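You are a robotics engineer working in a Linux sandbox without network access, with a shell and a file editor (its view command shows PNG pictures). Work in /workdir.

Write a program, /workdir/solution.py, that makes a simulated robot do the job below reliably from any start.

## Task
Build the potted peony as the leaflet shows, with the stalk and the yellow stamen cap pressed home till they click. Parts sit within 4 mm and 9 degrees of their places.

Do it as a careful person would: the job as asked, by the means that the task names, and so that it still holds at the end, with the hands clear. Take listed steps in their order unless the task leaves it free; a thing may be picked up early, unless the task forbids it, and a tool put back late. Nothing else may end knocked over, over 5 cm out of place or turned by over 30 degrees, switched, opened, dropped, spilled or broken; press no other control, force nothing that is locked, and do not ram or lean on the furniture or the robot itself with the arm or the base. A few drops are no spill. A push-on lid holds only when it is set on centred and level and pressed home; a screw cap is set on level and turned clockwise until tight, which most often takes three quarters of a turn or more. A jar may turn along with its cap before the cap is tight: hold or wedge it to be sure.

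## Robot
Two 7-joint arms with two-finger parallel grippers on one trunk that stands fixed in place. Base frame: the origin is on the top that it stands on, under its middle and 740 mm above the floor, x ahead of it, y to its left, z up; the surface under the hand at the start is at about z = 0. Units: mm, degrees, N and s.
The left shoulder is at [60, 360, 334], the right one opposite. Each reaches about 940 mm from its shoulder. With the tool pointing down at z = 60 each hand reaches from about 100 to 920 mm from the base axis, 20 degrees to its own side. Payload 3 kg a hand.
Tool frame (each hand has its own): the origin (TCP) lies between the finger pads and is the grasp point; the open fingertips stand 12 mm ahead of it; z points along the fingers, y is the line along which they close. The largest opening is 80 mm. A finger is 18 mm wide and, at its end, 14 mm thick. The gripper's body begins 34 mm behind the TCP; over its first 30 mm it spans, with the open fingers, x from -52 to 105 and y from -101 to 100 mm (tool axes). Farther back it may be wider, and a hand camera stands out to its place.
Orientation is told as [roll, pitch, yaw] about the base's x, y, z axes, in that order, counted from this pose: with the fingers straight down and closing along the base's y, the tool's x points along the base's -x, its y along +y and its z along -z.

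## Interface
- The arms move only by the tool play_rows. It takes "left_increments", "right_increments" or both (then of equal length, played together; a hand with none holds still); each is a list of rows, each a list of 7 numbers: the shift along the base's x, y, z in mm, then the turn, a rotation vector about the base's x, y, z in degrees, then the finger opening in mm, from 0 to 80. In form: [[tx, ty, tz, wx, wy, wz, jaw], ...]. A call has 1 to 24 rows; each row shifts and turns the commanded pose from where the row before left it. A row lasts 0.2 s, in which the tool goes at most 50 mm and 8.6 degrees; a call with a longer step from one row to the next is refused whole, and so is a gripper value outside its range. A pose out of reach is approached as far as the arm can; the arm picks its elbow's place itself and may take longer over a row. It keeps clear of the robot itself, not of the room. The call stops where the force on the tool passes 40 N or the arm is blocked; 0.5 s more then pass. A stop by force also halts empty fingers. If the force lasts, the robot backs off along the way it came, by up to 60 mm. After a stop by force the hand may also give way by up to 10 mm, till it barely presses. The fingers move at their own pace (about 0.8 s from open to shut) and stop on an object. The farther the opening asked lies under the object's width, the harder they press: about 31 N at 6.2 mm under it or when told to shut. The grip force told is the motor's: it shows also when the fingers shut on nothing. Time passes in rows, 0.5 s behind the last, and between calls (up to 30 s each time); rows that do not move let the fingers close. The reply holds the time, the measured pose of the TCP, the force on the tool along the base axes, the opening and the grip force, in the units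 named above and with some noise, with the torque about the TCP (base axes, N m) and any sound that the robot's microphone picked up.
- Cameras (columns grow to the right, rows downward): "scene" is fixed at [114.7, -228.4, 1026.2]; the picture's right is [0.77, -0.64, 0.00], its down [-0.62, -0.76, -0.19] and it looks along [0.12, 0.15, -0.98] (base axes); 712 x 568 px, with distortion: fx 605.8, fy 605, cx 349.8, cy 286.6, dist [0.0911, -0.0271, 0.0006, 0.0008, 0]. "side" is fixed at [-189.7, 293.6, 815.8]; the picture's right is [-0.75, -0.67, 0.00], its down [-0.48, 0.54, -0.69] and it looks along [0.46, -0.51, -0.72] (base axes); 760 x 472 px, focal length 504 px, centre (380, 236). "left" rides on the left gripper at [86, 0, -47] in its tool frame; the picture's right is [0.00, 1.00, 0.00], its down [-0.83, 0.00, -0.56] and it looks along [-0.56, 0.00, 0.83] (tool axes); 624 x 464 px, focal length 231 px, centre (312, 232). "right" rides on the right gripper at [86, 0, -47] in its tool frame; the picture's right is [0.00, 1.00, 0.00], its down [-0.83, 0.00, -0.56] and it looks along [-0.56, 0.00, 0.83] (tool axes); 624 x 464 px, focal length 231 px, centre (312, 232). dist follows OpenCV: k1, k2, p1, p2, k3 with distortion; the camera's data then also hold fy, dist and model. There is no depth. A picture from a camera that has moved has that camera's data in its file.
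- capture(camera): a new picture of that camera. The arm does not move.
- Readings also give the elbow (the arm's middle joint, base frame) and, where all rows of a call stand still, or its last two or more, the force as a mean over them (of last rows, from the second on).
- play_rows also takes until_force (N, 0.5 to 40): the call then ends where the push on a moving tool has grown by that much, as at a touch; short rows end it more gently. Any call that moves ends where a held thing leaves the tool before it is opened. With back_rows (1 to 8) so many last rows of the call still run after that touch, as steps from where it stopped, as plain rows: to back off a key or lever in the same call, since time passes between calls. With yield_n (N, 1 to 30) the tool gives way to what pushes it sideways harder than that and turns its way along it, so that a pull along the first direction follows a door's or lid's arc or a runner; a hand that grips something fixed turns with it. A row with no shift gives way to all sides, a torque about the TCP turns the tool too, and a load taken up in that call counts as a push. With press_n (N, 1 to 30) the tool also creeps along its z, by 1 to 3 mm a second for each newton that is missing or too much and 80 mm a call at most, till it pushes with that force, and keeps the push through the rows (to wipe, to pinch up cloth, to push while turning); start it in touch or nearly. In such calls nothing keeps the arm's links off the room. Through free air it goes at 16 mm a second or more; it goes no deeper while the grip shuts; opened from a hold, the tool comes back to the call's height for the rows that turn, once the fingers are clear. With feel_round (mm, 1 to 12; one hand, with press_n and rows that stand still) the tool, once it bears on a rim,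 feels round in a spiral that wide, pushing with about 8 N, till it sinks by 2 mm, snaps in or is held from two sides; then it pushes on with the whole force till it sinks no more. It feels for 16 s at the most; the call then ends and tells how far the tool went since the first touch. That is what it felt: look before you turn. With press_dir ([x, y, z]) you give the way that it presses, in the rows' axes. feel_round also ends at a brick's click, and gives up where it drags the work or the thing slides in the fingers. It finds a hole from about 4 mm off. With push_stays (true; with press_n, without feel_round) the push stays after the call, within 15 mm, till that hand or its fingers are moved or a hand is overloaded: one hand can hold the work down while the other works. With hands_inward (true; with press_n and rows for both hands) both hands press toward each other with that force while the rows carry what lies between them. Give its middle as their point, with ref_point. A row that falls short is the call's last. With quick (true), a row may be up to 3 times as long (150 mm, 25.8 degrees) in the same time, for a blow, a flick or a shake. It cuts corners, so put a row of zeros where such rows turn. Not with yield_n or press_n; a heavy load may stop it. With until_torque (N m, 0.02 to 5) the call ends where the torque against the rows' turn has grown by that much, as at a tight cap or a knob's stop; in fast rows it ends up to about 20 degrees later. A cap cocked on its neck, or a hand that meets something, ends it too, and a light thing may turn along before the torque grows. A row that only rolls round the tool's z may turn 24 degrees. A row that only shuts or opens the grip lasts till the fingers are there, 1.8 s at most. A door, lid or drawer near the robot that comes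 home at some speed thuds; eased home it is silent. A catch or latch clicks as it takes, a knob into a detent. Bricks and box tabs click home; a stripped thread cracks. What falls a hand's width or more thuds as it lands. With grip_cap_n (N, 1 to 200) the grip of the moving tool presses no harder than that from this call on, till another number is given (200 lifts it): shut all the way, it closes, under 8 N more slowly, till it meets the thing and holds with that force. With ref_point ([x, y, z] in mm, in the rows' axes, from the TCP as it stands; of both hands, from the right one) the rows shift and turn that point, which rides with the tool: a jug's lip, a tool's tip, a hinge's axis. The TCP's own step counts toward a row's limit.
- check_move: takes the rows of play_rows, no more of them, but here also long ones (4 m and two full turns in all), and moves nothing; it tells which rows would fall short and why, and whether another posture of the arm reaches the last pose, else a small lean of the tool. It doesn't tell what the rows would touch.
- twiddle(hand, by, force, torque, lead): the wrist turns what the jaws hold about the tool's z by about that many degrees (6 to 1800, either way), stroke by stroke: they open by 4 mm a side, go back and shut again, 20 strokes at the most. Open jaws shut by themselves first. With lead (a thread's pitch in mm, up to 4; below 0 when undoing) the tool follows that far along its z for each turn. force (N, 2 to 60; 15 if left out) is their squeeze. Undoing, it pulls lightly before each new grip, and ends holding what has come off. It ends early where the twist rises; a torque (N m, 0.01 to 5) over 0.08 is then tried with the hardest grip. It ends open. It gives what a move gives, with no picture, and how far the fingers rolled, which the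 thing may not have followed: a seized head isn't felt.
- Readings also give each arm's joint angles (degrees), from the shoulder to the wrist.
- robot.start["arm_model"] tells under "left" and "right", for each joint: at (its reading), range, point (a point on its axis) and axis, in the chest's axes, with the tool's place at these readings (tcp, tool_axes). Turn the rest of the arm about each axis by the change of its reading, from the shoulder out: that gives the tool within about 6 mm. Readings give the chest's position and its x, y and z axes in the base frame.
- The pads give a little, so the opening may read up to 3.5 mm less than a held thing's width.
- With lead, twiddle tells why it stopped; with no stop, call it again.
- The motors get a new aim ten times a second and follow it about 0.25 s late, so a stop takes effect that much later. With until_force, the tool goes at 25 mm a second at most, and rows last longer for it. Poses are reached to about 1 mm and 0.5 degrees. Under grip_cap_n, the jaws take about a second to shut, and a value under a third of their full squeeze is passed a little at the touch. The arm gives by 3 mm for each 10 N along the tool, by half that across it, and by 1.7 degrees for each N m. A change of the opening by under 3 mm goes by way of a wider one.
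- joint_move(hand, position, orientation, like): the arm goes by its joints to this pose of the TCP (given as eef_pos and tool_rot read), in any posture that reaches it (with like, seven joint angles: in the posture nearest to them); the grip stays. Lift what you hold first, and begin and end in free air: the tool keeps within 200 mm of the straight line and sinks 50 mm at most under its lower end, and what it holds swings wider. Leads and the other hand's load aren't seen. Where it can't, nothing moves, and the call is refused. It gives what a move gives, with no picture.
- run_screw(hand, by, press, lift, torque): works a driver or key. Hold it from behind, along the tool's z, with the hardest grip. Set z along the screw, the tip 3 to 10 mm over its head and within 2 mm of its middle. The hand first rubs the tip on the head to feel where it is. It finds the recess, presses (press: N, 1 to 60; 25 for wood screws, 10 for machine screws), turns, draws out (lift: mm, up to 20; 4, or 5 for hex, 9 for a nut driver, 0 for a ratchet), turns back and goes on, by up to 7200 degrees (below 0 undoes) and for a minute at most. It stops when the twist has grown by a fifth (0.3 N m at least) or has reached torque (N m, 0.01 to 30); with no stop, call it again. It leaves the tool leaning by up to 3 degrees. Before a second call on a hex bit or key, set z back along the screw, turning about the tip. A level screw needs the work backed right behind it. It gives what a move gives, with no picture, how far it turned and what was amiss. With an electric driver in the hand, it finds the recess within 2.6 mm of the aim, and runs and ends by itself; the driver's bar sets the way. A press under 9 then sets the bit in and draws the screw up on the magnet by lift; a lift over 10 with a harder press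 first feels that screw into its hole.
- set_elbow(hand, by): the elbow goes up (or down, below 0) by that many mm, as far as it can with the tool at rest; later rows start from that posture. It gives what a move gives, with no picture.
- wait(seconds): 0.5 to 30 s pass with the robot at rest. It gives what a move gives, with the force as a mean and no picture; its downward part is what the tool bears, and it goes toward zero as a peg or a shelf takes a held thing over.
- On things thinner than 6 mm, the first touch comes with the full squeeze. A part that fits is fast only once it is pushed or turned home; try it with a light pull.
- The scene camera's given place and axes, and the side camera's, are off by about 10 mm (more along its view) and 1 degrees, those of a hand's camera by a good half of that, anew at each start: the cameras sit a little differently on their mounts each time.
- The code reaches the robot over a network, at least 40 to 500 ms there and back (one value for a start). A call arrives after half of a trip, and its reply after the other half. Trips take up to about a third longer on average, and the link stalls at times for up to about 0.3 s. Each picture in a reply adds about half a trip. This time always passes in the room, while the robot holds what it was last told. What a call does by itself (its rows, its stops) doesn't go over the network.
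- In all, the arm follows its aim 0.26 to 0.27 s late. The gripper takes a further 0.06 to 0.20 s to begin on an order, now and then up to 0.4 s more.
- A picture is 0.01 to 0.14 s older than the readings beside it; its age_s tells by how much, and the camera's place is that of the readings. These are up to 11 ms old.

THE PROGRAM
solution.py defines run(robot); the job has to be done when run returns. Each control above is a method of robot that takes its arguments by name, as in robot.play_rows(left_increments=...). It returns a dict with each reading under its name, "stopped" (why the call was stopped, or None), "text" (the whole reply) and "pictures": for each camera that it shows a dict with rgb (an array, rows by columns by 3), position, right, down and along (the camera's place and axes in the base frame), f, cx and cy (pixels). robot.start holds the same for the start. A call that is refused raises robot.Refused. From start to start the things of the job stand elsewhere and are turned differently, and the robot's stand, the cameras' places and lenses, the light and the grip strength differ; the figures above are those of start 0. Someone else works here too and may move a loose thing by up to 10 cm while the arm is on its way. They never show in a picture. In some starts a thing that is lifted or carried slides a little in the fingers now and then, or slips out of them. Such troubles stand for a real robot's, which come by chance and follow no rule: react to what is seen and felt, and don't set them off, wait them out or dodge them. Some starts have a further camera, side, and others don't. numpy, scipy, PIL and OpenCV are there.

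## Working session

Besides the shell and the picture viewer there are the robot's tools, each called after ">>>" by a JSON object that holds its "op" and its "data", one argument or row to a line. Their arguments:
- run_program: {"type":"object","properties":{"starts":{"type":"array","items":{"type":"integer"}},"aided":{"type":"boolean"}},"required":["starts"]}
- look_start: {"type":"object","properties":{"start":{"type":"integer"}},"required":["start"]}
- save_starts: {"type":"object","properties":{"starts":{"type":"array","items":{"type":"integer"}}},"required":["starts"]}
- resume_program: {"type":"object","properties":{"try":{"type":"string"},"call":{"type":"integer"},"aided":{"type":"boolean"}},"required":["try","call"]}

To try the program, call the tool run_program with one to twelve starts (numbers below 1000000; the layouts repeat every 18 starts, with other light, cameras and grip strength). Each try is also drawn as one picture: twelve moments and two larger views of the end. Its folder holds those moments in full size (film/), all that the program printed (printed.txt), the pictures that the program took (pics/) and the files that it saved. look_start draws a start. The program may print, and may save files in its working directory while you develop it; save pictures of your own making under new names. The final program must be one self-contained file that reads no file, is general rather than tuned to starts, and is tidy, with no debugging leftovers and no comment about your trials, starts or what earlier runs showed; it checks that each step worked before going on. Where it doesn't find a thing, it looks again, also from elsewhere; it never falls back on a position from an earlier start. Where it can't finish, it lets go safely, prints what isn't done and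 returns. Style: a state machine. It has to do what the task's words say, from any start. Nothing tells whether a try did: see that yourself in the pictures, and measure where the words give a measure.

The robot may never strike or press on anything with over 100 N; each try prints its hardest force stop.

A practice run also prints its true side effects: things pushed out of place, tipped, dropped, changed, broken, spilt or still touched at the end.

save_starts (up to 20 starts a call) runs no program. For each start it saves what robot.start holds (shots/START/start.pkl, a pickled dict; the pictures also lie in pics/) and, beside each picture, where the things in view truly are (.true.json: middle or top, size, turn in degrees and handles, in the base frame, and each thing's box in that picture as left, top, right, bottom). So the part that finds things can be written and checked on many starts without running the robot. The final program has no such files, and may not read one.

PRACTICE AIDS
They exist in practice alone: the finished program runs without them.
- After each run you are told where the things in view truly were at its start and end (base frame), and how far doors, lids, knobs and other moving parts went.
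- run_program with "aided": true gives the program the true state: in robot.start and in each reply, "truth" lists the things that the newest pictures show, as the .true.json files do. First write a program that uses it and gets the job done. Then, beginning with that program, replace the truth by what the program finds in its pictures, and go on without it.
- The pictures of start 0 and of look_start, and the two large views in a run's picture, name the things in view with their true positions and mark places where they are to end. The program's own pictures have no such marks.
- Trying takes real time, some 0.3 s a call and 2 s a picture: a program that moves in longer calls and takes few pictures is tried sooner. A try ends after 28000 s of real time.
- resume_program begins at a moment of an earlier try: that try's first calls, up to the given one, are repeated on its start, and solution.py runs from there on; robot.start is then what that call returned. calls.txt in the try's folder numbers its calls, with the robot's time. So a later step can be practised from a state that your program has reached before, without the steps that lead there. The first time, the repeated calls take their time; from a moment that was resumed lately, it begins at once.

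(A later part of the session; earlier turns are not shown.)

```bash
cd /workdir && cat src/36_parts.py src/40_motion.py
```

```text
# ---------------------------------------------------------------------------------------------------- the parts

@dataclass
class Grip:
    """How the fingers take a part: the tool's pose in the part's frame before and after they shut."""
    cost: float
    taken: np.ndarray
    held: np.ndarray
    opening: float
    width: float


@dataclass(eq=False)
class Kind:
    """A sort of part. Its length is that of its hub; its sight, the elevations from which the hub shows."""
    colour: str
    length: float
    radius: float
    shape: Shape
    bulk: list
    grips: list
    sight: tuple = (15, 25, 35)
    rolls: bool = False

    def solids(self, place, slop=0.0):
        return [Solid(place @ s.at, (s.half[0], s.half[1], s.half[2] + slop), s.radius + slop) for s in self.bulk]

    def middle(self, place):
        return apply(place, self.length / 2 * Z)

    def footprint(self, points):
        """How far points lie outside of the part, as seen from above; a long one lies along x."""
        if self is STALK:
            return np.hypot(np.maximum(np.abs(points[..., 0]) - self.length / 2, 0), points[..., 1]) - self.radius
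        if not self.shape.folds:
            return np.hypot(points[..., 0], points[..., 1]) - self.radius
        margin = self.shape.whole.points[len(self.shape.core.points):, :2].reshape(self.shape.folds, -1, 2)
        blades = [cv2.convexHull(np.r_[blade, [[0, 0]]].astype(np.float32)) for blade in margin]
        return np.reshape([-max(cv2.pointPolygonTest(blade, point, True) for blade in blades)
                           for point in points[..., :2].reshape(-1, 2).tolist()], points.shape[:-1])

    def spheres(self):
        """Spheres that cover the part."""
        if self.radius < 10:
            return balls(4 * Z, (self.length - 4) * Z, int(self.length / 14) + 1, self.radius + 4)
        height = max(s.at[2, 3] + s.half[2] for s in self.bulk)
        size = min(height / 2 + 1, 18)
        levels = np.linspace(height - size + 3, size, int(height / size / 1.5) or 1)
        return np.concatenate([np.c_[np.r_[circle(self.radius + 5 - size, z, 12), [z * Z]], np.full(13, size)] for z in levels])


def side_grips(place, roll, spins, opening, width, leans=(0, 15, -15, 28, -28, 40, -40, 52, -52)):
    """The fingers shut on two sides; the tool may lean about the line along which they shut."""
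    tools = [(abs(lean) / 1.5, turn(Z, float(spin)) @ pose(place, DOWN) @ turn(Z, float(roll + flip)) @ turn(Y, float(lean)))
             for spin in spins for flip in (0, 180) for lean in leans]
    return [Grip(cost, tool, tool, opening, width) for cost, tool in tools]


def rim_grips(place, lean, settled):
    """One finger in the bowl and one outside; the ring swings round till its petals lie flat between them."""
    return [Grip(0, *[turn(Z, float(spin)) @ pose(place) @ turn(Y, float(angle)) @ pose(rotation=DOWN) @ turn(Z, roll)
                      for angle in (lean, settled)], 28, 11)
            for spin in range(0, 360, 15) for roll in (90.0, -90.0)]


def lying_grips(kind, place):
    """Grips on a part that lies on its side, slanting from its top end, with a corner of the fingertips lowest."""
    upward = turn(Z, azimuth_of(place[2, :3]))
    ends = [pose()] + [pose(kind.length * Z) @ turn(X, 180.0)] * (kind is SLEEVE)
    grips = []
    for slant, flip, inset, end in itertools.product((43, 47, 55, 65, 78, 90), (0.0, 180.0), (2, 5, 8), ends):
        corner = pose((1 - kind.radius, 0, kind.length - inset)) @ turn(Y, float(slant)) @ pose(rotation=DOWN)
        tool = corner @ pose((-9 * (slant < 90), 0, -FINGERTIP)) @ turn(Z, flip)
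        grips.append(Grip(abs(slant - 47) / 3 + 2 * abs(inset - 4), upward @ end @ tool, tool, 2 * kind.radius + 14,
                          2 * kind.radius))
    return grips


def hub(radius, top, wall_from):
    return rim(radius, top - 0.4, 1) + rim(BORE, top - 0.3, 1, False) + wall(radius, wall_from, top)


def spray(margin, grip_at, width):
    reach, half_width = margin[-1][0], max(point[1] for point in margin)
    blades = [Solid(turn(Z, 120.0 * k) @ pose((0.6 * reach, 0, 13)), (0.4 * reach - half_width, 0, 8), half_width + 1)
              for k in range(3)]
    return Kind("green", 16, reach, Shape(hub(7.2, 16, 5), hub(7.2, 16, 5) + leaves(margin, 3), 3),
                blades + [cylinder(pose(), 9, 0, 16)], side_grips((grip_at, 0, 20), 0, (0, 120, 240), width + 20, width),
                (20, 30, 40))


def petal_ring(colour, inner, outer, grips, sight):
    """A bowl of two layers of petals, each given by the radius and the height of its rim."""
    core = hub(7.4, 16, 7)
    bulk = [cylinder(pose(), 0.65 * outer[0], 0, 12), cylinder(pose(), outer[0] + 1.5, 12, inner[1] + 1)]
    return Kind(colour, 16, outer[0], Shape(core, core + rim(*inner, 1, slack=0.8) + rim(*outer, 1, slack=0.8)),
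                bulk, grips, sight)


def plain(outline):
    return Shape(outline, outline)


def stalk_tip(top, bare):
    """The stalk's upper end at this height, with so much of it bare."""
    return rim(3.9, top - 1.8, 1) + rim(2.5, top, 1, False) + wall(3.85, top - bare, top - 1)


BORE = 4.65
ALL_ROUND = range(0, 180, 15)
SOCKET_MOUTH, SOCKET_FLOOR, COLLAR_TOP = 65, 36, 56.5
SOCKET = rim(6, SOCKET_MOUTH, 1, False) + rim(9.2, 64.4, 1)
FOOT, TIP = rim(3.9, 1.5, -1) + wall(3.85, 1, 30), stalk_tip(210, 25)
SHAFT = wall(3.85, 30, 50) + rim(7.2, 55, 1, slack=0.5) + wall(3.85, 62, 150)
STALK_FOOT = Shape(FOOT, FOOT + SHAFT)

POT = Kind("green", 0, 44, Shape(SOCKET, SOCKET + rim(44.25, 70, 1, False, 0.3) + rim(48, 69, 1, slack=0.3)),
           [cylinder(pose(), 50, 0, 71)], [])
STALK = Kind("green", 210, 4, Shape(TIP, TIP + wall(3.85, 150, 185) + SHAFT), [cylinder(pose(), 4, 0, 210)],
             side_grips((0, 0, 200), 0, ALL_ROUND, 30, 7.5, (0, 15, -15)), (20, 30, 40), True)
SLEEVE = Kind("green", 25, 7, plain(tube(7, BORE, 0.2, 24.7)), [cylinder(pose(), 7, 0, 25)],
              side_grips((0, 0, 20.5), 0, ALL_ROUND, 32, 13.5), rolls=True)
CAP_BODY = rim(7.8, 17, 1) + wall(7.8, 0, 17) + rim(7.7, 0.2, -1)
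CAP = Kind("yellow", 20, 8, Shape(CAP_BODY, CAP_BODY + rim(7.8, 9, 0, slack=0.5) + rim(4.5, 20, 1, slack=0.6)),
           [cylinder(pose(), 8, 0, 20)], side_grips((0, 0, 23), 0, ALL_ROUND, 32, 15, (0, 15, -15)), rolls=True)
LARGE_SPRAY = spray([(7, 1.8, 5.7), (19.9, 9.8, 11.3), (32.8, 15.9, 16.1), (45.7, 16.9, 19.1), (58.6, 11.7, 19.7),
                     (71.5, 0, 18.1)], 42, 34)
SMALL_SPRAY = spray([(7, 1.6, 4.8), (16, 7.4, 10.7), (25, 11.7, 15.4), (34, 12.3, 18.4), (43, 8.6, 19.1), (52, 0, 17.6)],
                    31, 25)
SEPAL = [(8, 1.6, 7), (11.7, 4.3, 9.7), (15.5, 5.7, 11.7), (19.2, 5.5, 12.9), (22.9, 3.9, 13), (26.6, 0, 11.9)]
CALYX = Kind("green", 14, 26.6, Shape(hub(8.3, 14.3, 2), hub(8.3, 14.3, 2) + leaves(SEPAL, 5), 5),
             [cylinder(pose(), 27, 0, 15)], side_grips((3, 0, 15), 90, range(0, 360, 72), 66, 46), (20, 30, 40))
LARGE_RING = petal_ring("pale", (47.5, 31.5), (52.5, 26.3), rim_grips((45, 0, 30), 31, 48), (27, 33, 39))
MEDIUM_RING = petal_ring("pink", (37.75, 31), (42.75, 25.2), rim_grips((36, 0, 30.5), 26, 43), (32, 38, 44))
SMALL_RING = petal_ring("pink", (25, 25.8), (27.75, 21.5), side_grips((0, 0, 24), 0, ALL_ROUND, 72, 53.5), (36, 42, 48))

# In the leaflet's order.
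PARTS = {"pot": POT, "stalk": STALK, "large leaf spray": LARGE_SPRAY, "lower sleeve": SLEEVE,
         "small leaf spray": SMALL_SPRAY, "upper sleeve": SLEEVE, "calyx": CALYX, "large petal ring": LARGE_RING,
         "medium petal ring": MEDIUM_RING, "small petal ring": SMALL_RING, "stamen cap": CAP}
TIP_HEIGHT = SOCKET_FLOOR + STALK.length


def seat_height(name):
    """How high over the pot's bottom the part's foot belongs."""
    if name == "stalk":
        return SOCKET_FLOOR
    below = list(PARTS)[2:list(PARTS).index(name)]
    return SOCKET_FLOOR + COLLAR_TOP + sum(PARTS[other].length for other in below)


# ---------------------------------------------------------------------------------------------------- the room

MAT_HALF = np.array([145, 280])
MAT_TOP = 8
HOLDER = np.array([115, -250, 0])
PEGS = [(5, 85, 0), (85, 70, 0)]


def robot_stand():
    base = pose()
    return [cylinder(base, 60, 0, 50), box(base, (-90, -32, 0), (74, 32, 145)), cylinder(base, 26, 0, 1200)]


def walls(mat):
    return [box(mat, (375, -FAR, 0), (FAR, FAR, FAR)), box(mat, (-FAR, -FAR, 0), (FAR, -635, FAR)),
            box(mat, (170, -FAR, 680), (FAR, FAR, FAR))]


def leaflet_frame(mat):
    return mat @ pose((158, 5, 0)) @ turn(Y, 29.5)


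def furniture(mat):
    """What stands round the mat: walls and shelf, the leaflet on its stand, the basket and the folded shirts."""
    return walls(mat) + [box(leaflet_frame(mat), (0, -221, 0), (25, 221, 315)),
                         box(mat, (165, -216, 0), (375, 226, 25)), box(mat, (300, -216, 0), (375, 226, 270)),
                         box(mat, (-10, -620, 0), (270, -341, 76)), box(mat, (-15, 298, 0), (195, 540, 50))]


def table_and_mat(mat):
    return [box(pose(), (-FAR, -FAR, -FAR), (FAR, FAR, 0)), box(mat, (*(-MAT_HALF - 2), 0), (*(MAT_HALF + 2), MAT_TOP)),
            cylinder(mat @ pose(HOLDER), 19, 0, 38)] + [cylinder(mat @ pose(peg), 6, 0, 24) for peg in PEGS]


def unseen_parts(mat):
    """What to keep out of before the parts have been found."""
    return [box(mat, (-400, -500, 0), (300, 500, 100)), cylinder(mat @ pose(HOLDER), 40, 0, 235)]


def unknown_room():
    """What to keep out of before the mat has been seen."""
    base = pose()
    return [box(base, (-FAR, -FAR, -FAR), (FAR, FAR, 0)), box(base, (250, -FAR, 0), (FAR, FAR, 270)),
            box(base, (690, -FAR, 0), (FAR, FAR, FAR)), box(base, (-FAR, -FAR, 0), (FAR, -540, FAR)),
            box(base, (485, -FAR, 680), (FAR, FAR, FAR))]


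# ---------------------------------------------------------------------------------------------------- moving

ARM_ROOM = 10
TRAVEL_ROOM = 22
VIEW_ROOM = 20
SNUG = 0.5
WIDE_OPEN = 80.0
OPEN_POSTURE = np.array([0, -30, 0, 120, 0, 80, 0.0])


@dataclass
class Option:
    """A way to do something: the tool travels to the first pose, and slides through the others."""
    cost: float
    path: list
    opening: float = WIDE_OPEN
    detail: object = None
    posture: np.ndarray = None


def along(path):
    """Poses on the straight lines through the path, after its first."""
    return [between(a, b, share) for a, b in zip(path, path[1:]) for share in (1 / 3, 2 / 3, 1)]


class Planner:
    """Collision checks and plans for one arm, while all else stays where it is."""

    def __init__(self, arms, hand):
        self.arms, self.hand, self.arm, self.now = arms, hand, arms.kinematics[hand], arms.posture(hand)
        self.solids = Solids(arms.solids())
        self.other_arm = np.r_[arms.spheres(OTHER[hand]), arms.claimed[OTHER[hand]]] + [0, 0, 0, 6]

    def hand_gaps(self, tools, spheres, solids):
        """The least room that spheres on the tool have to the solids and the other arm, for each tool pose."""
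        tools = np.asarray(tools)
        centres = spheres[:, :3] @ tools[:, :3, :3].transpose(0, 2, 1) + tools[:, None, :3, 3]
        return np.minimum(solids.clearances(centres, spheres[:, 3]),
                          sphere_clearances(self.other_arm, centres, spheres[:, 3]))

    def gaps(self, postures, on_tool, solids):
        """The least room that the arm has to the solids, the other arm and itself, for each posture."""
        centres, radii, links = self.arm.body(postures, on_tool)
        moving = links >= 2
        room = [solids.clearances(centres[:, moving], radii[moving] + ARM_ROOM * (links[moving] < 7)),
                sphere_clearances(self.other_arm, centres[:, moving], radii[moving])]
        squares = (centres ** 2).sum(-1)
        for near, far, least in (links <= 2, links >= 5, 8), (links == 5, links == 8, -12):
            products = centres[:, near] @ centres[:, far].transpose(0, 2, 1)
            apart = np.sqrt(np.abs(squares[:, near, None] + squares[:, None, far] - 2 * products))
            room.append(3 * ((apart - radii[near, None] - radii[far]).min((1, 2)) - least))
        return np.min(room, 0)

    def glide(self, posture, path, opening, solids):
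        """The postures in which the bare hand slides along the path, or None where it cannot."""
        steps, bare = along(path), hand_balls(opening)
        if self.hand_gaps(steps, bare, solids).min() < SNUG:
            return None
        passed = self.arm.follow(posture, steps)
        return passed if passed is not None and self.gaps(passed, bare, solids).min() >= SNUG else None

    def posture_costs(self, postures):
        travel = np.abs(postures - self.now) @ JOINT_LEVERS / 160
        return travel + 1.5 * np.maximum(0, 18 - self.arm.slack(postures)) + np.abs(postures[:, 2]) / 10

    def with_posture(self, option, solids):
        """The option with the best posture for it, or None."""
        loaded, steps = self.arms.on_tool(self.hand, option.opening), along(option.path)
        room = self.hand_gaps(steps, hand_balls(option.opening), solids).min() if steps else PLENTY
        if room < SNUG or self.hand_gaps(option.path[:1], loaded, self.solids)[0] < (5 if steps else VIEW_ROOM):
            return None
        postures = self.arm.solutions(option.path[0])
        if not len(postures):
            return None
        postures = postures[np.argsort(self.posture_costs(postures))[:60]]
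        gaps = self.gaps(postures, loaded, self.solids)
        costs = option.cost + self.posture_costs(postures) + 0.5 * np.maximum(0, 32 - gaps) + 3 * max(0, 6 - room)
        for k in [k for k in np.argsort(costs) if gaps[k] > (4 if steps else 12)][:12:3]:
            passed = self.glide(postures[k], option.path, option.opening, solids) if steps else postures[[k]]
            if passed is not None:
                cramped = max(0, 12 - self.arm.slack(passed).min())
                return replace(option, cost=costs[k] + 1.5 * cramped, posture=postures[k])
        return None

    def feasible(self, options, solids):
        """The options that the arm can carry out, each with its posture, the likely ones first."""
        starts, now = np.reshape([o.path[0] for o in options], (-1, 4, 4)), self.arms.tool(self.hand)
        turns = np.degrees(np.arccos(np.clip(((starts[:, :3, :3] * now[:3, :3]).sum((1, 2)) - 1) / 2, -1, 1)))
        order = np.argsort(np.array([o.cost for o in options]) + turns / 18)
        for first in range(0, len(order), 40):
            batch = order[first:first + 40]
            for k in batch[self.hand_gaps(starts[batch], np.r_[PALM_BALLS, CAMERA_BALLS, WRIST_BALLS], self.solids) > 5]:
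                yield from filter(None, [self.with_posture(options[k], solids)])

    def way_into_the_open(self, posture, on_tool):
        """Postures, each a small step on from the one before, that have more and more room."""
        way, room = [posture], self.gaps(posture, on_tool, self.solids)[0]
        for _ in range(10):
            steps = self.arms.random.normal(size=(60, 7)) * (8 + max(room, 0) / 2) / JOINT_LEVERS
            tried = np.clip(way[-1] + steps, self.arm.low + 4, self.arm.high - 4)
            gaps = self.gaps(tried, on_tool, self.solids)
            if gaps.max() > room:
                way, room = way + [tried[gaps.argmax()]], gaps.max()
            if room > PLENTY - 3:
                break
        return way

    def route(self, goal):
        """Postures that lead to the goal with straight joint moves: two trees grow from the ends till they meet."""
        on_tool, ends, random = self.arms.on_tool(self.hand), np.array([self.now, goal]), self.arms.random
        end_gaps = self.gaps(ends, on_tool, self.solids) - 2

        def farthest(start, target):
            """How far the straight way from the start to the target is free, as a share of it."""
            shares = np.linspace(0, 1, int(np.abs(target - start) @ JOINT_LEVERS / 24) + 2)
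            for first in range(1, len(shares), 24):
                passed = start + shares[first:first + 24, None] * (target - start)
                need = (end_gaps + 0.03 * np.abs(passed[:, None] - ends) @ JOINT_LEVERS).min(1)
                tight = self.gaps(passed, on_tool, self.solids) < np.minimum(need, TRAVEL_ROOM)
                if tight.any():
                    return shares[first + tight.argmax() - 1]
            return 1

        def grow(tree, target):
            """Adds a branch toward the target to the tree, a list of ways from its root; tells whether it got there."""
            way = min(tree, key=lambda w: np.square((w[-1] - target) * JOINT_LEVERS).sum())
            share = farthest(way[-1], target)
            if share > 0:
                tree.append(way + [way[-1] + (share if share == 1 else 0.8 * share) * (target - way[-1])])
            return share == 1

        if farthest(*ends) == 1:
            return [goal]
        trees = [[[end]] for end in ends]
        for tree, end in zip(trees, ends):
            for posture in self.way_into_the_open(end, on_tool)[1:]:
                grow(tree, posture)
        for count in range(160):
            tree, other = trees[count % 2], trees[1 - count % 2]
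            if grow(other, tree[-1][-1]):
                way, route = trees[0][-1] + trees[1][-1][::-1], [self.now]
                while len(way) > 1:
                    way = way[next(k for k in range(len(way) - 1, 0, -1) if k == 1 or farthest(way[0], way[k]) == 1):]
                    route.append(way[0])
                return route[1:]
            about = other[random.integers(len(other))][-1] * 0.7 + 0.3 * random.choice([*ends, OPEN_POSTURE])
            spread = random.uniform(8, 35) * np.array([1, 1, 1, 1, 1.5, 1.2, 1.5])
            tried = np.clip(about + random.normal(size=(12, 7)) * spread, self.arm.low + 6, self.arm.high - 6)
            grow(other, tried[self.gaps(tried, on_tool, self.solids).argmax()])
        return None


class Arms:
    """Both arms: their readings, what stands round them, and their motion."""

    def __init__(self, robot):
        self.robot = robot
        self.reply = robot.start
        self.kinematics = {hand: Kinematics(hand, robot.start) for hand in HANDS}
        self.jaws = dict.fromkeys(HANDS, WIDE_OPEN)
        self.mount_error = dict.fromkeys(HANDS, pose())
        self.load = dict.fromkeys(HANDS, np.zeros((0, 4)))
        self.claimed = dict.fromkeys(HANDS, np.zeros((0, 4)))
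        self.whim = 0.0
        self.room = unknown_room()
        self.things = {}
        self.sounds = []
        self.random = np.random.default_rng(0)

    # readings

    def posture(self, hand):
        return np.array(self.reply[hand + "_joint angles"], float)

    def tool(self, hand):
        return tool_pose(self.reply[hand + "_eef_pos"], self.reply[hand + "_tool_rot"])

    def opening(self, hand):
        return self.reply[hand + "_opening"]

    def note(self, reply):
        self.reply = reply
        self.sounds.append(str(reply.get("heard") or ""))
        return reply["stopped"]

    def heard_click(self):
        return any("snap" in sound or "click" in sound for sound in self.sounds)

    def spheres(self, hand, loaded=True):
        on_tool = self.on_tool(hand) if loaded else hand_balls(self.opening(hand))
        centres, radii, _ = self.kinematics[hand].body(self.posture(hand), on_tool)
        return np.c_[centres[0], radii]

    def claim(self, hand, path):
        """Keeps the other arm out of the room that this one will need along the path; None gives the room back."""
        passed = self.kinematics[hand].follow(self.posture(hand), along(path)) if path else None
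        self.claimed[hand] = np.zeros((0, 4))
        if passed is not None:
            centres, radii, _ = self.kinematics[hand].body(passed[1::2], self.on_tool(hand))
            self.claimed[hand] = np.concatenate([np.c_[c, radii] for c in centres])

    def on_tool(self, hand, opening=None):
        """Spheres for the hand on its way: with its load, and with no gap between the fingers."""
        opening = self.opening(hand) if opening is None else opening
        gap = [balls((0, -opening / 3, z), (0, opening / 3, z), 3, 12) for z in (0, -20)]
        return np.concatenate([hand_balls(opening), self.load[hand]] + gap)

    def capture(self, hand):
        tool = self.tool(hand)
        fingers = moved_balls(tool, hand_balls(self.opening(hand))[-2 * len(FINGER_BALLS):])
        blockers = np.r_[fingers, self.spheres(OTHER[hand], loaded=False)]
        picture = Picture(hand, self.robot.capture(camera=hand)["pictures"][hand], self.mount_error[hand], tool, blockers)
        dbg_picture(picture)  #DBG
        return picture

    # planning

    def solids(self, ignore=()):
        return robot_stand() + self.room + [s for name, shape in self.things.items() if name not in ignore for s in shape]

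    def can_slide(self, hand, path, opening):
        return Planner(self, hand).glide(self.posture(hand), path, opening, Solids(self.solids())) is not None

    def ranked(self, hand, options, ignore=(), enough=10):
        """Some options that the arm can carry out, each with its posture, the best first.

        The things to ignore count at the first pose only, and so does the load.
        """
        options = [replace(o, cost=o.cost + self.whim * self.random.random()) for o in options]
        found = Planner(self, hand).feasible(options, Solids(self.solids(ignore)))
        return sorted(itertools.islice(found, enough), key=lambda o: o.cost)

    # motion

    def joint_move(self, hand, goal):
        """A straight joint move, in halves where the tool would swing wide or the robot finds it too long."""
        start = self.posture(hand)
        way = self.kinematics[hand].frames(np.linspace(start, goal, 12))[:, -1, :3, 3]
        swing = np.linalg.norm(way - np.linspace(way[0], way[-1], 12), axis=1).max()
        if swing < 110 and min(way[0, 2], way[-1, 2]) - way[:, 2].min() < 25:
            try:
                return self.go_to_posture(hand, goal)
            except Refusal:
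                if np.abs(goal - start) @ JOINT_LEVERS < 250:
                    raise
        self.joint_move(hand, (start + goal) / 2)
        self.joint_move(hand, goal)

    def go_to_posture(self, hand, goal):
        tool = self.kinematics[hand].tool(goal)
        try:
            stopped = self.note(self.robot.joint_move(
                hand=hand, position=tool[:3, 3].tolist(), orientation=tool_angles(tool).tolist(), like=goal.tolist()))
        except self.robot.Refused as refusal:
            dbg("refused", refusal)  #DBG
            raise Refusal(str(refusal)) from refusal
        dbg_joints(hand, goal, self.posture(hand))  #DBG
        if stopped:
            raise Setback(f"the {hand} arm was stopped on its way: {stopped}")

    def travel(self, hand, options):
        """Takes an arm to the start of the first of the ranked options that it can get to."""
        cut_off = []
        for option in options:
            if len(cut_off) >= 4 or any(np.abs(option.posture - p) @ JOINT_LEVERS < 400 for p in cut_off):
                continue
            route = Planner(self, hand).route(option.posture)
            if route is None:
                dbg("no route")  #DBG
                cut_off.append(option.posture)
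                continue
            try:
                for posture in route:
                    self.joint_move(hand, posture)
            except Refusal:
                continue
            return option
        dbg("  options", len(options), hand)  #DBG
        raise Setback("no free way for the arm")

    def rows(self, hand, steps, **limits):
        """Plays steps of shift and turn, with the jaws as last told; tells why they were stopped."""
        rows = [[*map(float, step), self.jaws[hand]] for step in steps]
        for first in range(0, len(rows), 24):
            if self.note(self.robot.play_rows(**{hand + "_increments": rows[first:first + 24]}, **limits)):
                break
        return self.reply["stopped"]

    def slide(self, hand, goal, pace=15.0, **limits):
        """Moves the tool in a straight line, by so many mm a row."""
        shift, twist = difference(self.tool(hand), goal)
        count = int(max(np.linalg.norm(shift) / pace, np.linalg.norm(twist) / 5)) + 1
        return self.rows(hand, [np.r_[shift, twist] / count] * count, **limits)

    def settle(self, hand, goal):
        """Slides to the goal and takes out what is left of the distance."""
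        for _ in range(3):
            stopped = self.slide(hand, goal)
            if stopped:
                raise Setback(f"the {hand} hand was stopped: {stopped}")
            shift, twist = difference(self.tool(hand), goal)
            if np.linalg.norm(shift) < 0.45 and np.linalg.norm(twist) < 0.4:
                return
        if np.linalg.norm(shift) > 2:
            raise Setback(f"the {hand} hand fell short")

    def rest(self, hand, count=1):
        return self.rows(hand, [np.zeros(6)] * count)

    def set_jaws(self, hand, opening):
        if opening != self.jaws[hand] or opening > self.opening(hand) + 2:
            self.jaws[hand] = float(opening)
            self.rest(hand)

    def park(self, hand):
        homes = [Option(k, [tool_pose((x, SIDE[hand] * y, z), (0, 0, 0))])
                 for k, (x, y, z) in enumerate([(360, 370, 400), (400, 330, 420), (420, 380, 380)])]
        if all(np.linalg.norm(self.tool(hand)[:3, 3] - home.path[0][:3, 3]) > 5 for home in homes):
            self.travel(hand, self.ranked(hand, homes))
        if not len(self.load[hand]):
            self.set_jaws(hand, WIDE_OPEN)

    def look(self, hand, views):
        """Takes a picture from the first of the ranked views that the arm can get to."""
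        self.travel(hand, views)
        self.rest(hand)
        return self.capture(hand)
```

```bash
cd /workdir && cat src/10_geometry.py src/20_arm.py
```

```text
"""Builds the potted peony of the leaflet.

Lengths are in mm and angles in degrees; a pose is a 4 x 4 matrix in the base frame. The pose of a part has its
origin in the middle of the part's foot and its z along the part's bore, upward in the finished plant.
"""
import itertools
from dataclasses import dataclass, replace
from functools import cached_property

import cv2
import numpy as np
from scipy.interpolate import CubicSpline
from scipy.optimize import least_squares
from scipy.spatial.distance import cdist
from scipy.spatial.transform import Rotation

X, Y, Z = np.eye(3)
FAR = 3000
PLENTY = 45
HANDS = ("left", "right")
OTHER = {"left": "right", "right": "left"}
SIDE = {"left": 1, "right": -1}


class Setback(Exception):
    """A step did not work; the state machine decides how to go on."""


class Refusal(Setback):
    """The robot would not make a move, and stands where it stood."""


# ---------------------------------------------------------------------------------------------------- geometry

def unit(v):
    return np.asarray(v, float) / np.linalg.norm(v, axis=-1, keepdims=True)


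def angle_between(a, b):
    return np.degrees(np.arccos(np.clip(np.sum(unit(a) * unit(b), -1), -1, 1)))


def heading(azimuth, elevation=0.0):
    a, e = np.broadcast_arrays(np.radians(azimuth), np.radians(elevation))
    return np.stack([np.cos(a) * np.cos(e), np.sin(a) * np.cos(e), np.sin(e)], -1)


def azimuth_of(v):
    return np.degrees(np.arctan2(v[1], v[0]))


def pose(place=(0, 0, 0), rotation=np.eye(3)):
    result = np.eye(4)
    result[:3, :3], result[:3, 3] = rotation, place
    return result


def turn(axis, degrees):
    """The rotation about an axis through the origin, for one angle or an array of them."""
    x, y, z = unit(axis)
    k = np.array([[0, -z, y], [z, 0, -x], [-y, x, 0]])
    a = np.radians(degrees)[..., None, None]
    result = np.zeros(np.shape(degrees) + (4, 4)) + np.eye(4)
    result[..., :3, :3] += np.sin(a) * k + (1 - np.cos(a)) * (k @ k)
    return result


def inverse(p):
    return pose(-p[:3, :3].T @ p[:3, 3], p[:3, :3].T)


def apply(p, points):
    return np.asarray(points, float) @ p[:3, :3].T + p[:3, 3]


def shifted(p, by):
    return pose(p[:3, 3] + by, p[:3, :3])


def with_axis(p, axis):
    """The pose turned the shortest way, about its origin, so that its z lies along the axis."""
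    across = np.cross(p[:3, 2], unit(axis))
    if np.linalg.norm(across) < 1e-9:
        across = p[:3, 0]
    return pose(p[:3, 3], turn(across, angle_between(p[:3, 2], axis))[:3, :3] @ p[:3, :3])


def difference(a, b):
    """The shift and the rotation vector that lead from pose a to pose b."""
    return b[:3, 3] - a[:3, 3], Rotation.from_matrix(b[:3, :3] @ a[:3, :3].T).as_rotvec(degrees=True)


def between(a, b, share):
    shift, twist = difference(a, b)
    return pose(a[:3, 3] + share * shift, Rotation.from_rotvec(share * twist, degrees=True).as_matrix() @ a[:3, :3])


def circle(radius, z, count):
    return heading(np.arange(count) * 360 / count) * radius + z * Z


def balls(start, end, count, radius):
    """A row of spheres, each given as x, y, z and radius."""
    return np.c_[np.linspace(start, end, count), np.full(count, float(radius))]


def moved_balls(p, spheres):
    return np.c_[apply(p, spheres[:, :3]), spheres[:, 3]]


@dataclass
class Solid:
    """A box with rounded upright edges; with no width and depth, a cylinder."""
    at: np.ndarray
    half: tuple
    radius: float = 0.0


class Solids:
    """A number of solids, laid out for measuring against all of them at once."""

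    def __init__(self, solids):
        self.at = np.reshape([s.at for s in solids], (-1, 4, 4))
        self.half, self.radius = np.reshape([s.half for s in solids], (-1, 3)), np.array([s.radius for s in solids])
        span = np.einsum("sij,sj->si", np.abs(self.at[:, :3, :3]), self.half + self.radius[:, None] * (X + Y)) + PLENTY
        self.low, self.high = self.at[:, :3, 3] - span, self.at[:, :3, 3] + span

    def clearances(self, centres, radii):
        """The least room, up to PLENTY, between the solids and each row of spheres."""
        points, sizes = centres.reshape(-1, 3), np.broadcast_to(radii, centres.shape[:-1]).ravel()
        near = np.ones((len(self.at), len(points)), bool)
        for axis, low, high in zip(points.T, self.low.T, self.high.T):
            near &= (axis + sizes > low[:, None]) & (axis - sizes < high[:, None])
        s, p = np.nonzero(near)
        x, y, z = (np.abs(np.einsum("nij,ni->nj", self.at[s, :3, :3], points[p] - self.at[s, :3, 3])) - self.half[s]).T
        flat = np.hypot(np.maximum(x, 0), np.maximum(y, 0)) + np.minimum(np.maximum(x, y), 0) - self.radius[s]
        apart = np.hypot(np.maximum(flat, 0), np.maximum(z, 0)) + np.minimum(np.maximum(flat, z), 0)
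        room = np.full(len(points), float(PLENTY))
        np.minimum.at(room, p, apart - sizes[p])
        return room.reshape(centres.shape[:-1]).min(-1)


def sphere_clearances(spheres, centres, radii):
    """The least room, up to PLENTY, between these spheres and each row of others."""
    points, sizes = centres.reshape(-1, 3), np.broadcast_to(radii, centres.shape[:-1]).reshape(-1, 1)
    low, high = spheres[:, :3] - spheres[:, 3:] - PLENTY, spheres[:, :3] + spheres[:, 3:] + PLENTY
    met = ((high > (points - sizes).min(0)) & (low < (points + sizes).max(0))).all(1)
    room = np.full(len(points), float(PLENTY))
    if met.any():
        near = ((points + sizes > low[met].min(0)) & (points - sizes < high[met].max(0))).all(1)
        room[near] = (cdist(points[near], spheres[met, :3]) - spheres[met, 3]).min(1) - sizes[near, 0]
    return np.minimum(room.reshape(centres.shape[:-1]).min(-1), PLENTY)


def box(at, low, high):
    low, high = np.array(low, float), np.array(high, float)
    return Solid(at @ pose((low + high) / 2), tuple((high - low) / 2))


def cylinder(at, radius, bottom, top):
    return Solid(at @ pose((0, 0, (bottom + top) / 2)), (0, 0, (top - bottom) / 2), radius)


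# ---------------------------------------------------------------------------------------------------- the arm's shape

DOWN = np.diag([-1.0, 1.0, -1.0])
FINGERTIP = 12.5
LINKS = [(0, 333, 0), (0, 0, -90), (0, 316, 90), (82.5, 0, 90), (-82.5, 384, -90), (0, 0, 90), (88, 0, 90)]
FLANGE_TO_TOOL = pose((0, 0, 207)) @ turn(Z, 135.0)
JOINT_SIGNS = {"left": (-1, 1, -1, -1, -1, -1, -1), "right": (1, 1, 1, -1, 1, -1, 1)}
JOINT_ZEROS = np.array([0, 0, 0, 0, 0, 180, 45.0])
JOINT_LEVERS = np.array([11, 12, 8, 10, 4.5, 5, 2.2])
LINK_BALLS = [
    np.r_[balls((-12, 0, 10), (-75, 0, 10), 2, 100), balls((0, 0, 110), (0, 0, 110), 1, 70)],
    np.r_[balls((0, -75, 0), (0, -25, 0), 2, 66), balls((0, -10, -90), (0, 0, -160), 2, 66)],
    np.r_[balls((0, 0, 75), (0, 0, 25), 2, 66), balls((0, -90, 15), (0, -170, 0), 3, 66)],
    np.r_[balls((0, 0, -100), (20, 10, -55), 2, 64), balls((82, 55, 0), (82, 15, 0), 2, 64)],
    np.r_[balls((0, 0, 55), (0, 0, 15), 2, 64), balls((-82, 100, 0), (-60, 55, 10), 2, 64)],
    np.r_[balls((0, 0, -225), (0, 25, -185), 2, 62), balls((0, 65, -145), (0, 85, -55), 4, 44),
          balls((0, 78, 0), (0, 35, 0), 2, 58)],
    np.r_[balls((0, 0, 5), (45, 5, 5), 2, 55), balls((88, 35, 0), (88, -15, 0), 3, 54)],
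    np.r_[balls((0, 0, 78), (0, 0, 78), 1, 52), balls((-52, -52, 80), (52, 52, 80), 5, 32)],
]
LINK_MIRRORS = [(1, -1, 1, 1), (1, -1, 1, 1), (1, 1, -1, 1), (1, -1, 1, 1), (1, 1, -1, 1), (1, -1, 1, 1),
                (1, 1, -1, 1), (1, 1, 1, 1)]
PALM_BALLS = np.r_[
    balls((0, -70, -67), (0, 70, -67), 7, 33), balls((0, -72, -96), (0, 72, -96), 5, 35),
    balls((11, -89, -45), (11, 89, -45), 9, 12), balls((-11, -89, -45), (-11, 89, -45), 9, 12),
    balls((0, -88, -62), (0, -88, -110), 3, 19), balls((0, 88, -62), (0, 88, -110), 3, 19),
    balls((-41, -11, -54), (-41, -11, -76), 2, 14), balls((-41, 11, -54), (-41, 11, -76), 2, 14)]
CAMERA_BALLS = np.r_[balls((95, -8, -61), (95, 8, -61), 2, 23), balls((74, 0, -77), (44, 0, -94), 3, 12)]
WRIST_BALLS = balls((0, 0, -130), (0, 0, -205), 2, 50)
FINGER_BALLS = np.r_[
    balls((-7, 2, FINGERTIP - 2), (7, 2, FINGERTIP - 2), 2, 2),
    balls((-7, 12, FINGERTIP - 2), (7, 12, FINGERTIP - 2), 2, 2),
    balls((0, 7, 3), (0, 8, -6), 2, 8.5), balls((0, 14, -17), (0, 17, -28), 2, 11)]


def hand_balls(opening):
    finger = FINGER_BALLS + [0, opening / 2, 0, 0]
    return np.r_[PALM_BALLS, CAMERA_BALLS, finger, finger * [1, -1, 1, 1]]


def tool_pose(place, angles):
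    return pose(place, Rotation.from_euler("xyz", angles, degrees=True).as_matrix() @ DOWN)


def tool_angles(p):
    r = p[:3, :3] @ DOWN
    pitch = np.arctan2(-r[2, 0], np.hypot(r[0, 0], r[1, 0]))
    yaw = np.arctan2(r[1, 0], r[0, 0])
    rest = turn(Z, -np.degrees(yaw))[:3, :3] @ r
    return np.degrees([np.arctan2(-rest[1, 2], rest[1, 1]), pitch, yaw])


class Kinematics:
    """One arm's joints: where its links are, and which postures reach a pose."""

    def __init__(self, hand, start):
        model = start["arm_model"][hand]
        self.signs = np.array(JOINT_SIGNS[hand])
        self.low, self.high = np.array(model["range"], float).T
        self.shoulder = np.add(model["point"][0], start["chest position"])
        self.foot = pose(self.shoulder - LINKS[0][1] * Z)
        self.link_balls = [b * (mirror if hand == "left" else 1) for b, mirror in zip(LINK_BALLS, LINK_MIRRORS)]
        self.mounts = np.array([turn(X, float(twist)) @ pose((length, 0, height)) for length, height, twist in LINKS])

    def frames(self, postures):
        """The poses of the foot, the seven links and the tool, for each posture."""
        turns = self.mounts @ turn(Z, np.atleast_2d(postures) * self.signs + JOINT_ZEROS)
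        chain = [np.broadcast_to(self.foot, (len(turns), 4, 4))]
        for joint in range(7):
            chain.append(chain[-1] @ turns[:, joint])
        return np.stack(chain + [chain[-1] @ FLANGE_TO_TOOL], 1)

    def tool(self, posture):
        return self.frames(posture)[0, -1]

    def slack(self, postures):
        """How far the joint nearest to its limit is from it."""
        return np.minimum(postures - self.low, self.high - postures).min(-1)

    def solutions(self, tool, rolls=np.arange(-160, 161, 5.0)):
        """All postures that reach the tool pose, for the given angles of the last joint."""
        def rz(a):
            return turn(Z, np.degrees(a))[..., :3, :3]

        quarter = np.array([X, -Z, Y])
        offset, upper, fore, wrist = LINKS[3][0], LINKS[2][1], LINKS[4][1], LINKS[6][0]
        flange = tool @ inverse(FLANGE_TO_TOOL)
        q7 = np.radians(rolls)
        r6 = flange[:3, :3] @ rz(-q7) @ quarter.T
        reach = self.shoulder - flange[:3, 3] + wrist * r6[:, :, 0]
        a, b = np.hypot(offset, upper), np.hypot(offset, fore)
        bend = (a * a + b * b - (reach ** 2).sum(1)) / (2 * a * b)
        q4 = np.arccos(np.clip(bend, -1, 1)) - np.pi - np.arctan(offset / upper) - np.arctan(offset / fore)
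        ux = offset - offset * np.cos(q4) - upper * np.sin(q4)
        uy = offset * np.sin(q4) - upper * np.cos(q4) - fore
        seen = np.einsum("nij,ni->nj", r6, reach)
        sine = seen[:, 2] / ux
        possible = (np.abs(bend) < 1) & (np.abs(sine) < 1)
        found = []
        for q5 in np.arcsin(np.clip(sine, -1, 1)), np.pi - np.arcsin(np.clip(sine, -1, 1)):
            q6 = np.arctan2(uy, ux * np.cos(q5)) - np.arctan2(seen[:, 1], seen[:, 0])
            r3 = r6 @ rz(-q6) @ quarter.T @ rz(-q5) @ quarter @ rz(-q4) @ quarter.T
            q1, q2 = np.arctan2(r3[:, 1, 2], r3[:, 0, 2]), np.arccos(np.clip(r3[:, 2, 2], -1, 1))
            q3 = np.arctan2(r3[:, 2, 1], -r3[:, 2, 0])
            for shoulder in (q1, q2, q3), (q1 + np.pi, -q2, q3 + np.pi):
                found.append(np.stack([*shoulder, q4, q5, q6, q7], 1)[possible])
        middle = (self.low + self.high) / 2
        postures = ((np.degrees(np.concatenate(found)) - JOINT_ZEROS) * self.signs - middle + 180) % 360 - 180 + middle
        return postures[self.slack(postures) > 3]

    def follow(self, posture, tools):
        """The postures that the arm passes when the tool goes through the poses, or None where it cannot."""
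        passed = []
        for tool in tools:
            roll = posture[6] * self.signs[6] + JOINT_ZEROS[6]
            options = self.solutions(tool, roll + np.arange(-14, 14.1, 1.0))
            steps = np.linalg.norm(options - posture, axis=1)
            if not len(options) or steps.min() > 22:
                return None
            posture = options[steps.argmin()]
            passed.append(posture)
        return np.array(passed)

    def body(self, postures, on_tool):
        """Centres and radii of the spheres of the arm and of what rides on its tool, and the link of each."""
        frames, groups = self.frames(postures), self.link_balls + [on_tool]
        centres = [g[:, :3] @ frames[:, k, :3, :3].transpose(0, 2, 1) + frames[:, k, None, :3, 3]
                   for k, g in enumerate(groups)]
        links = np.repeat(np.arange(len(groups)), [len(g) for g in groups])
        return np.concatenate(centres, 1), np.concatenate(groups)[:, 3], links
```

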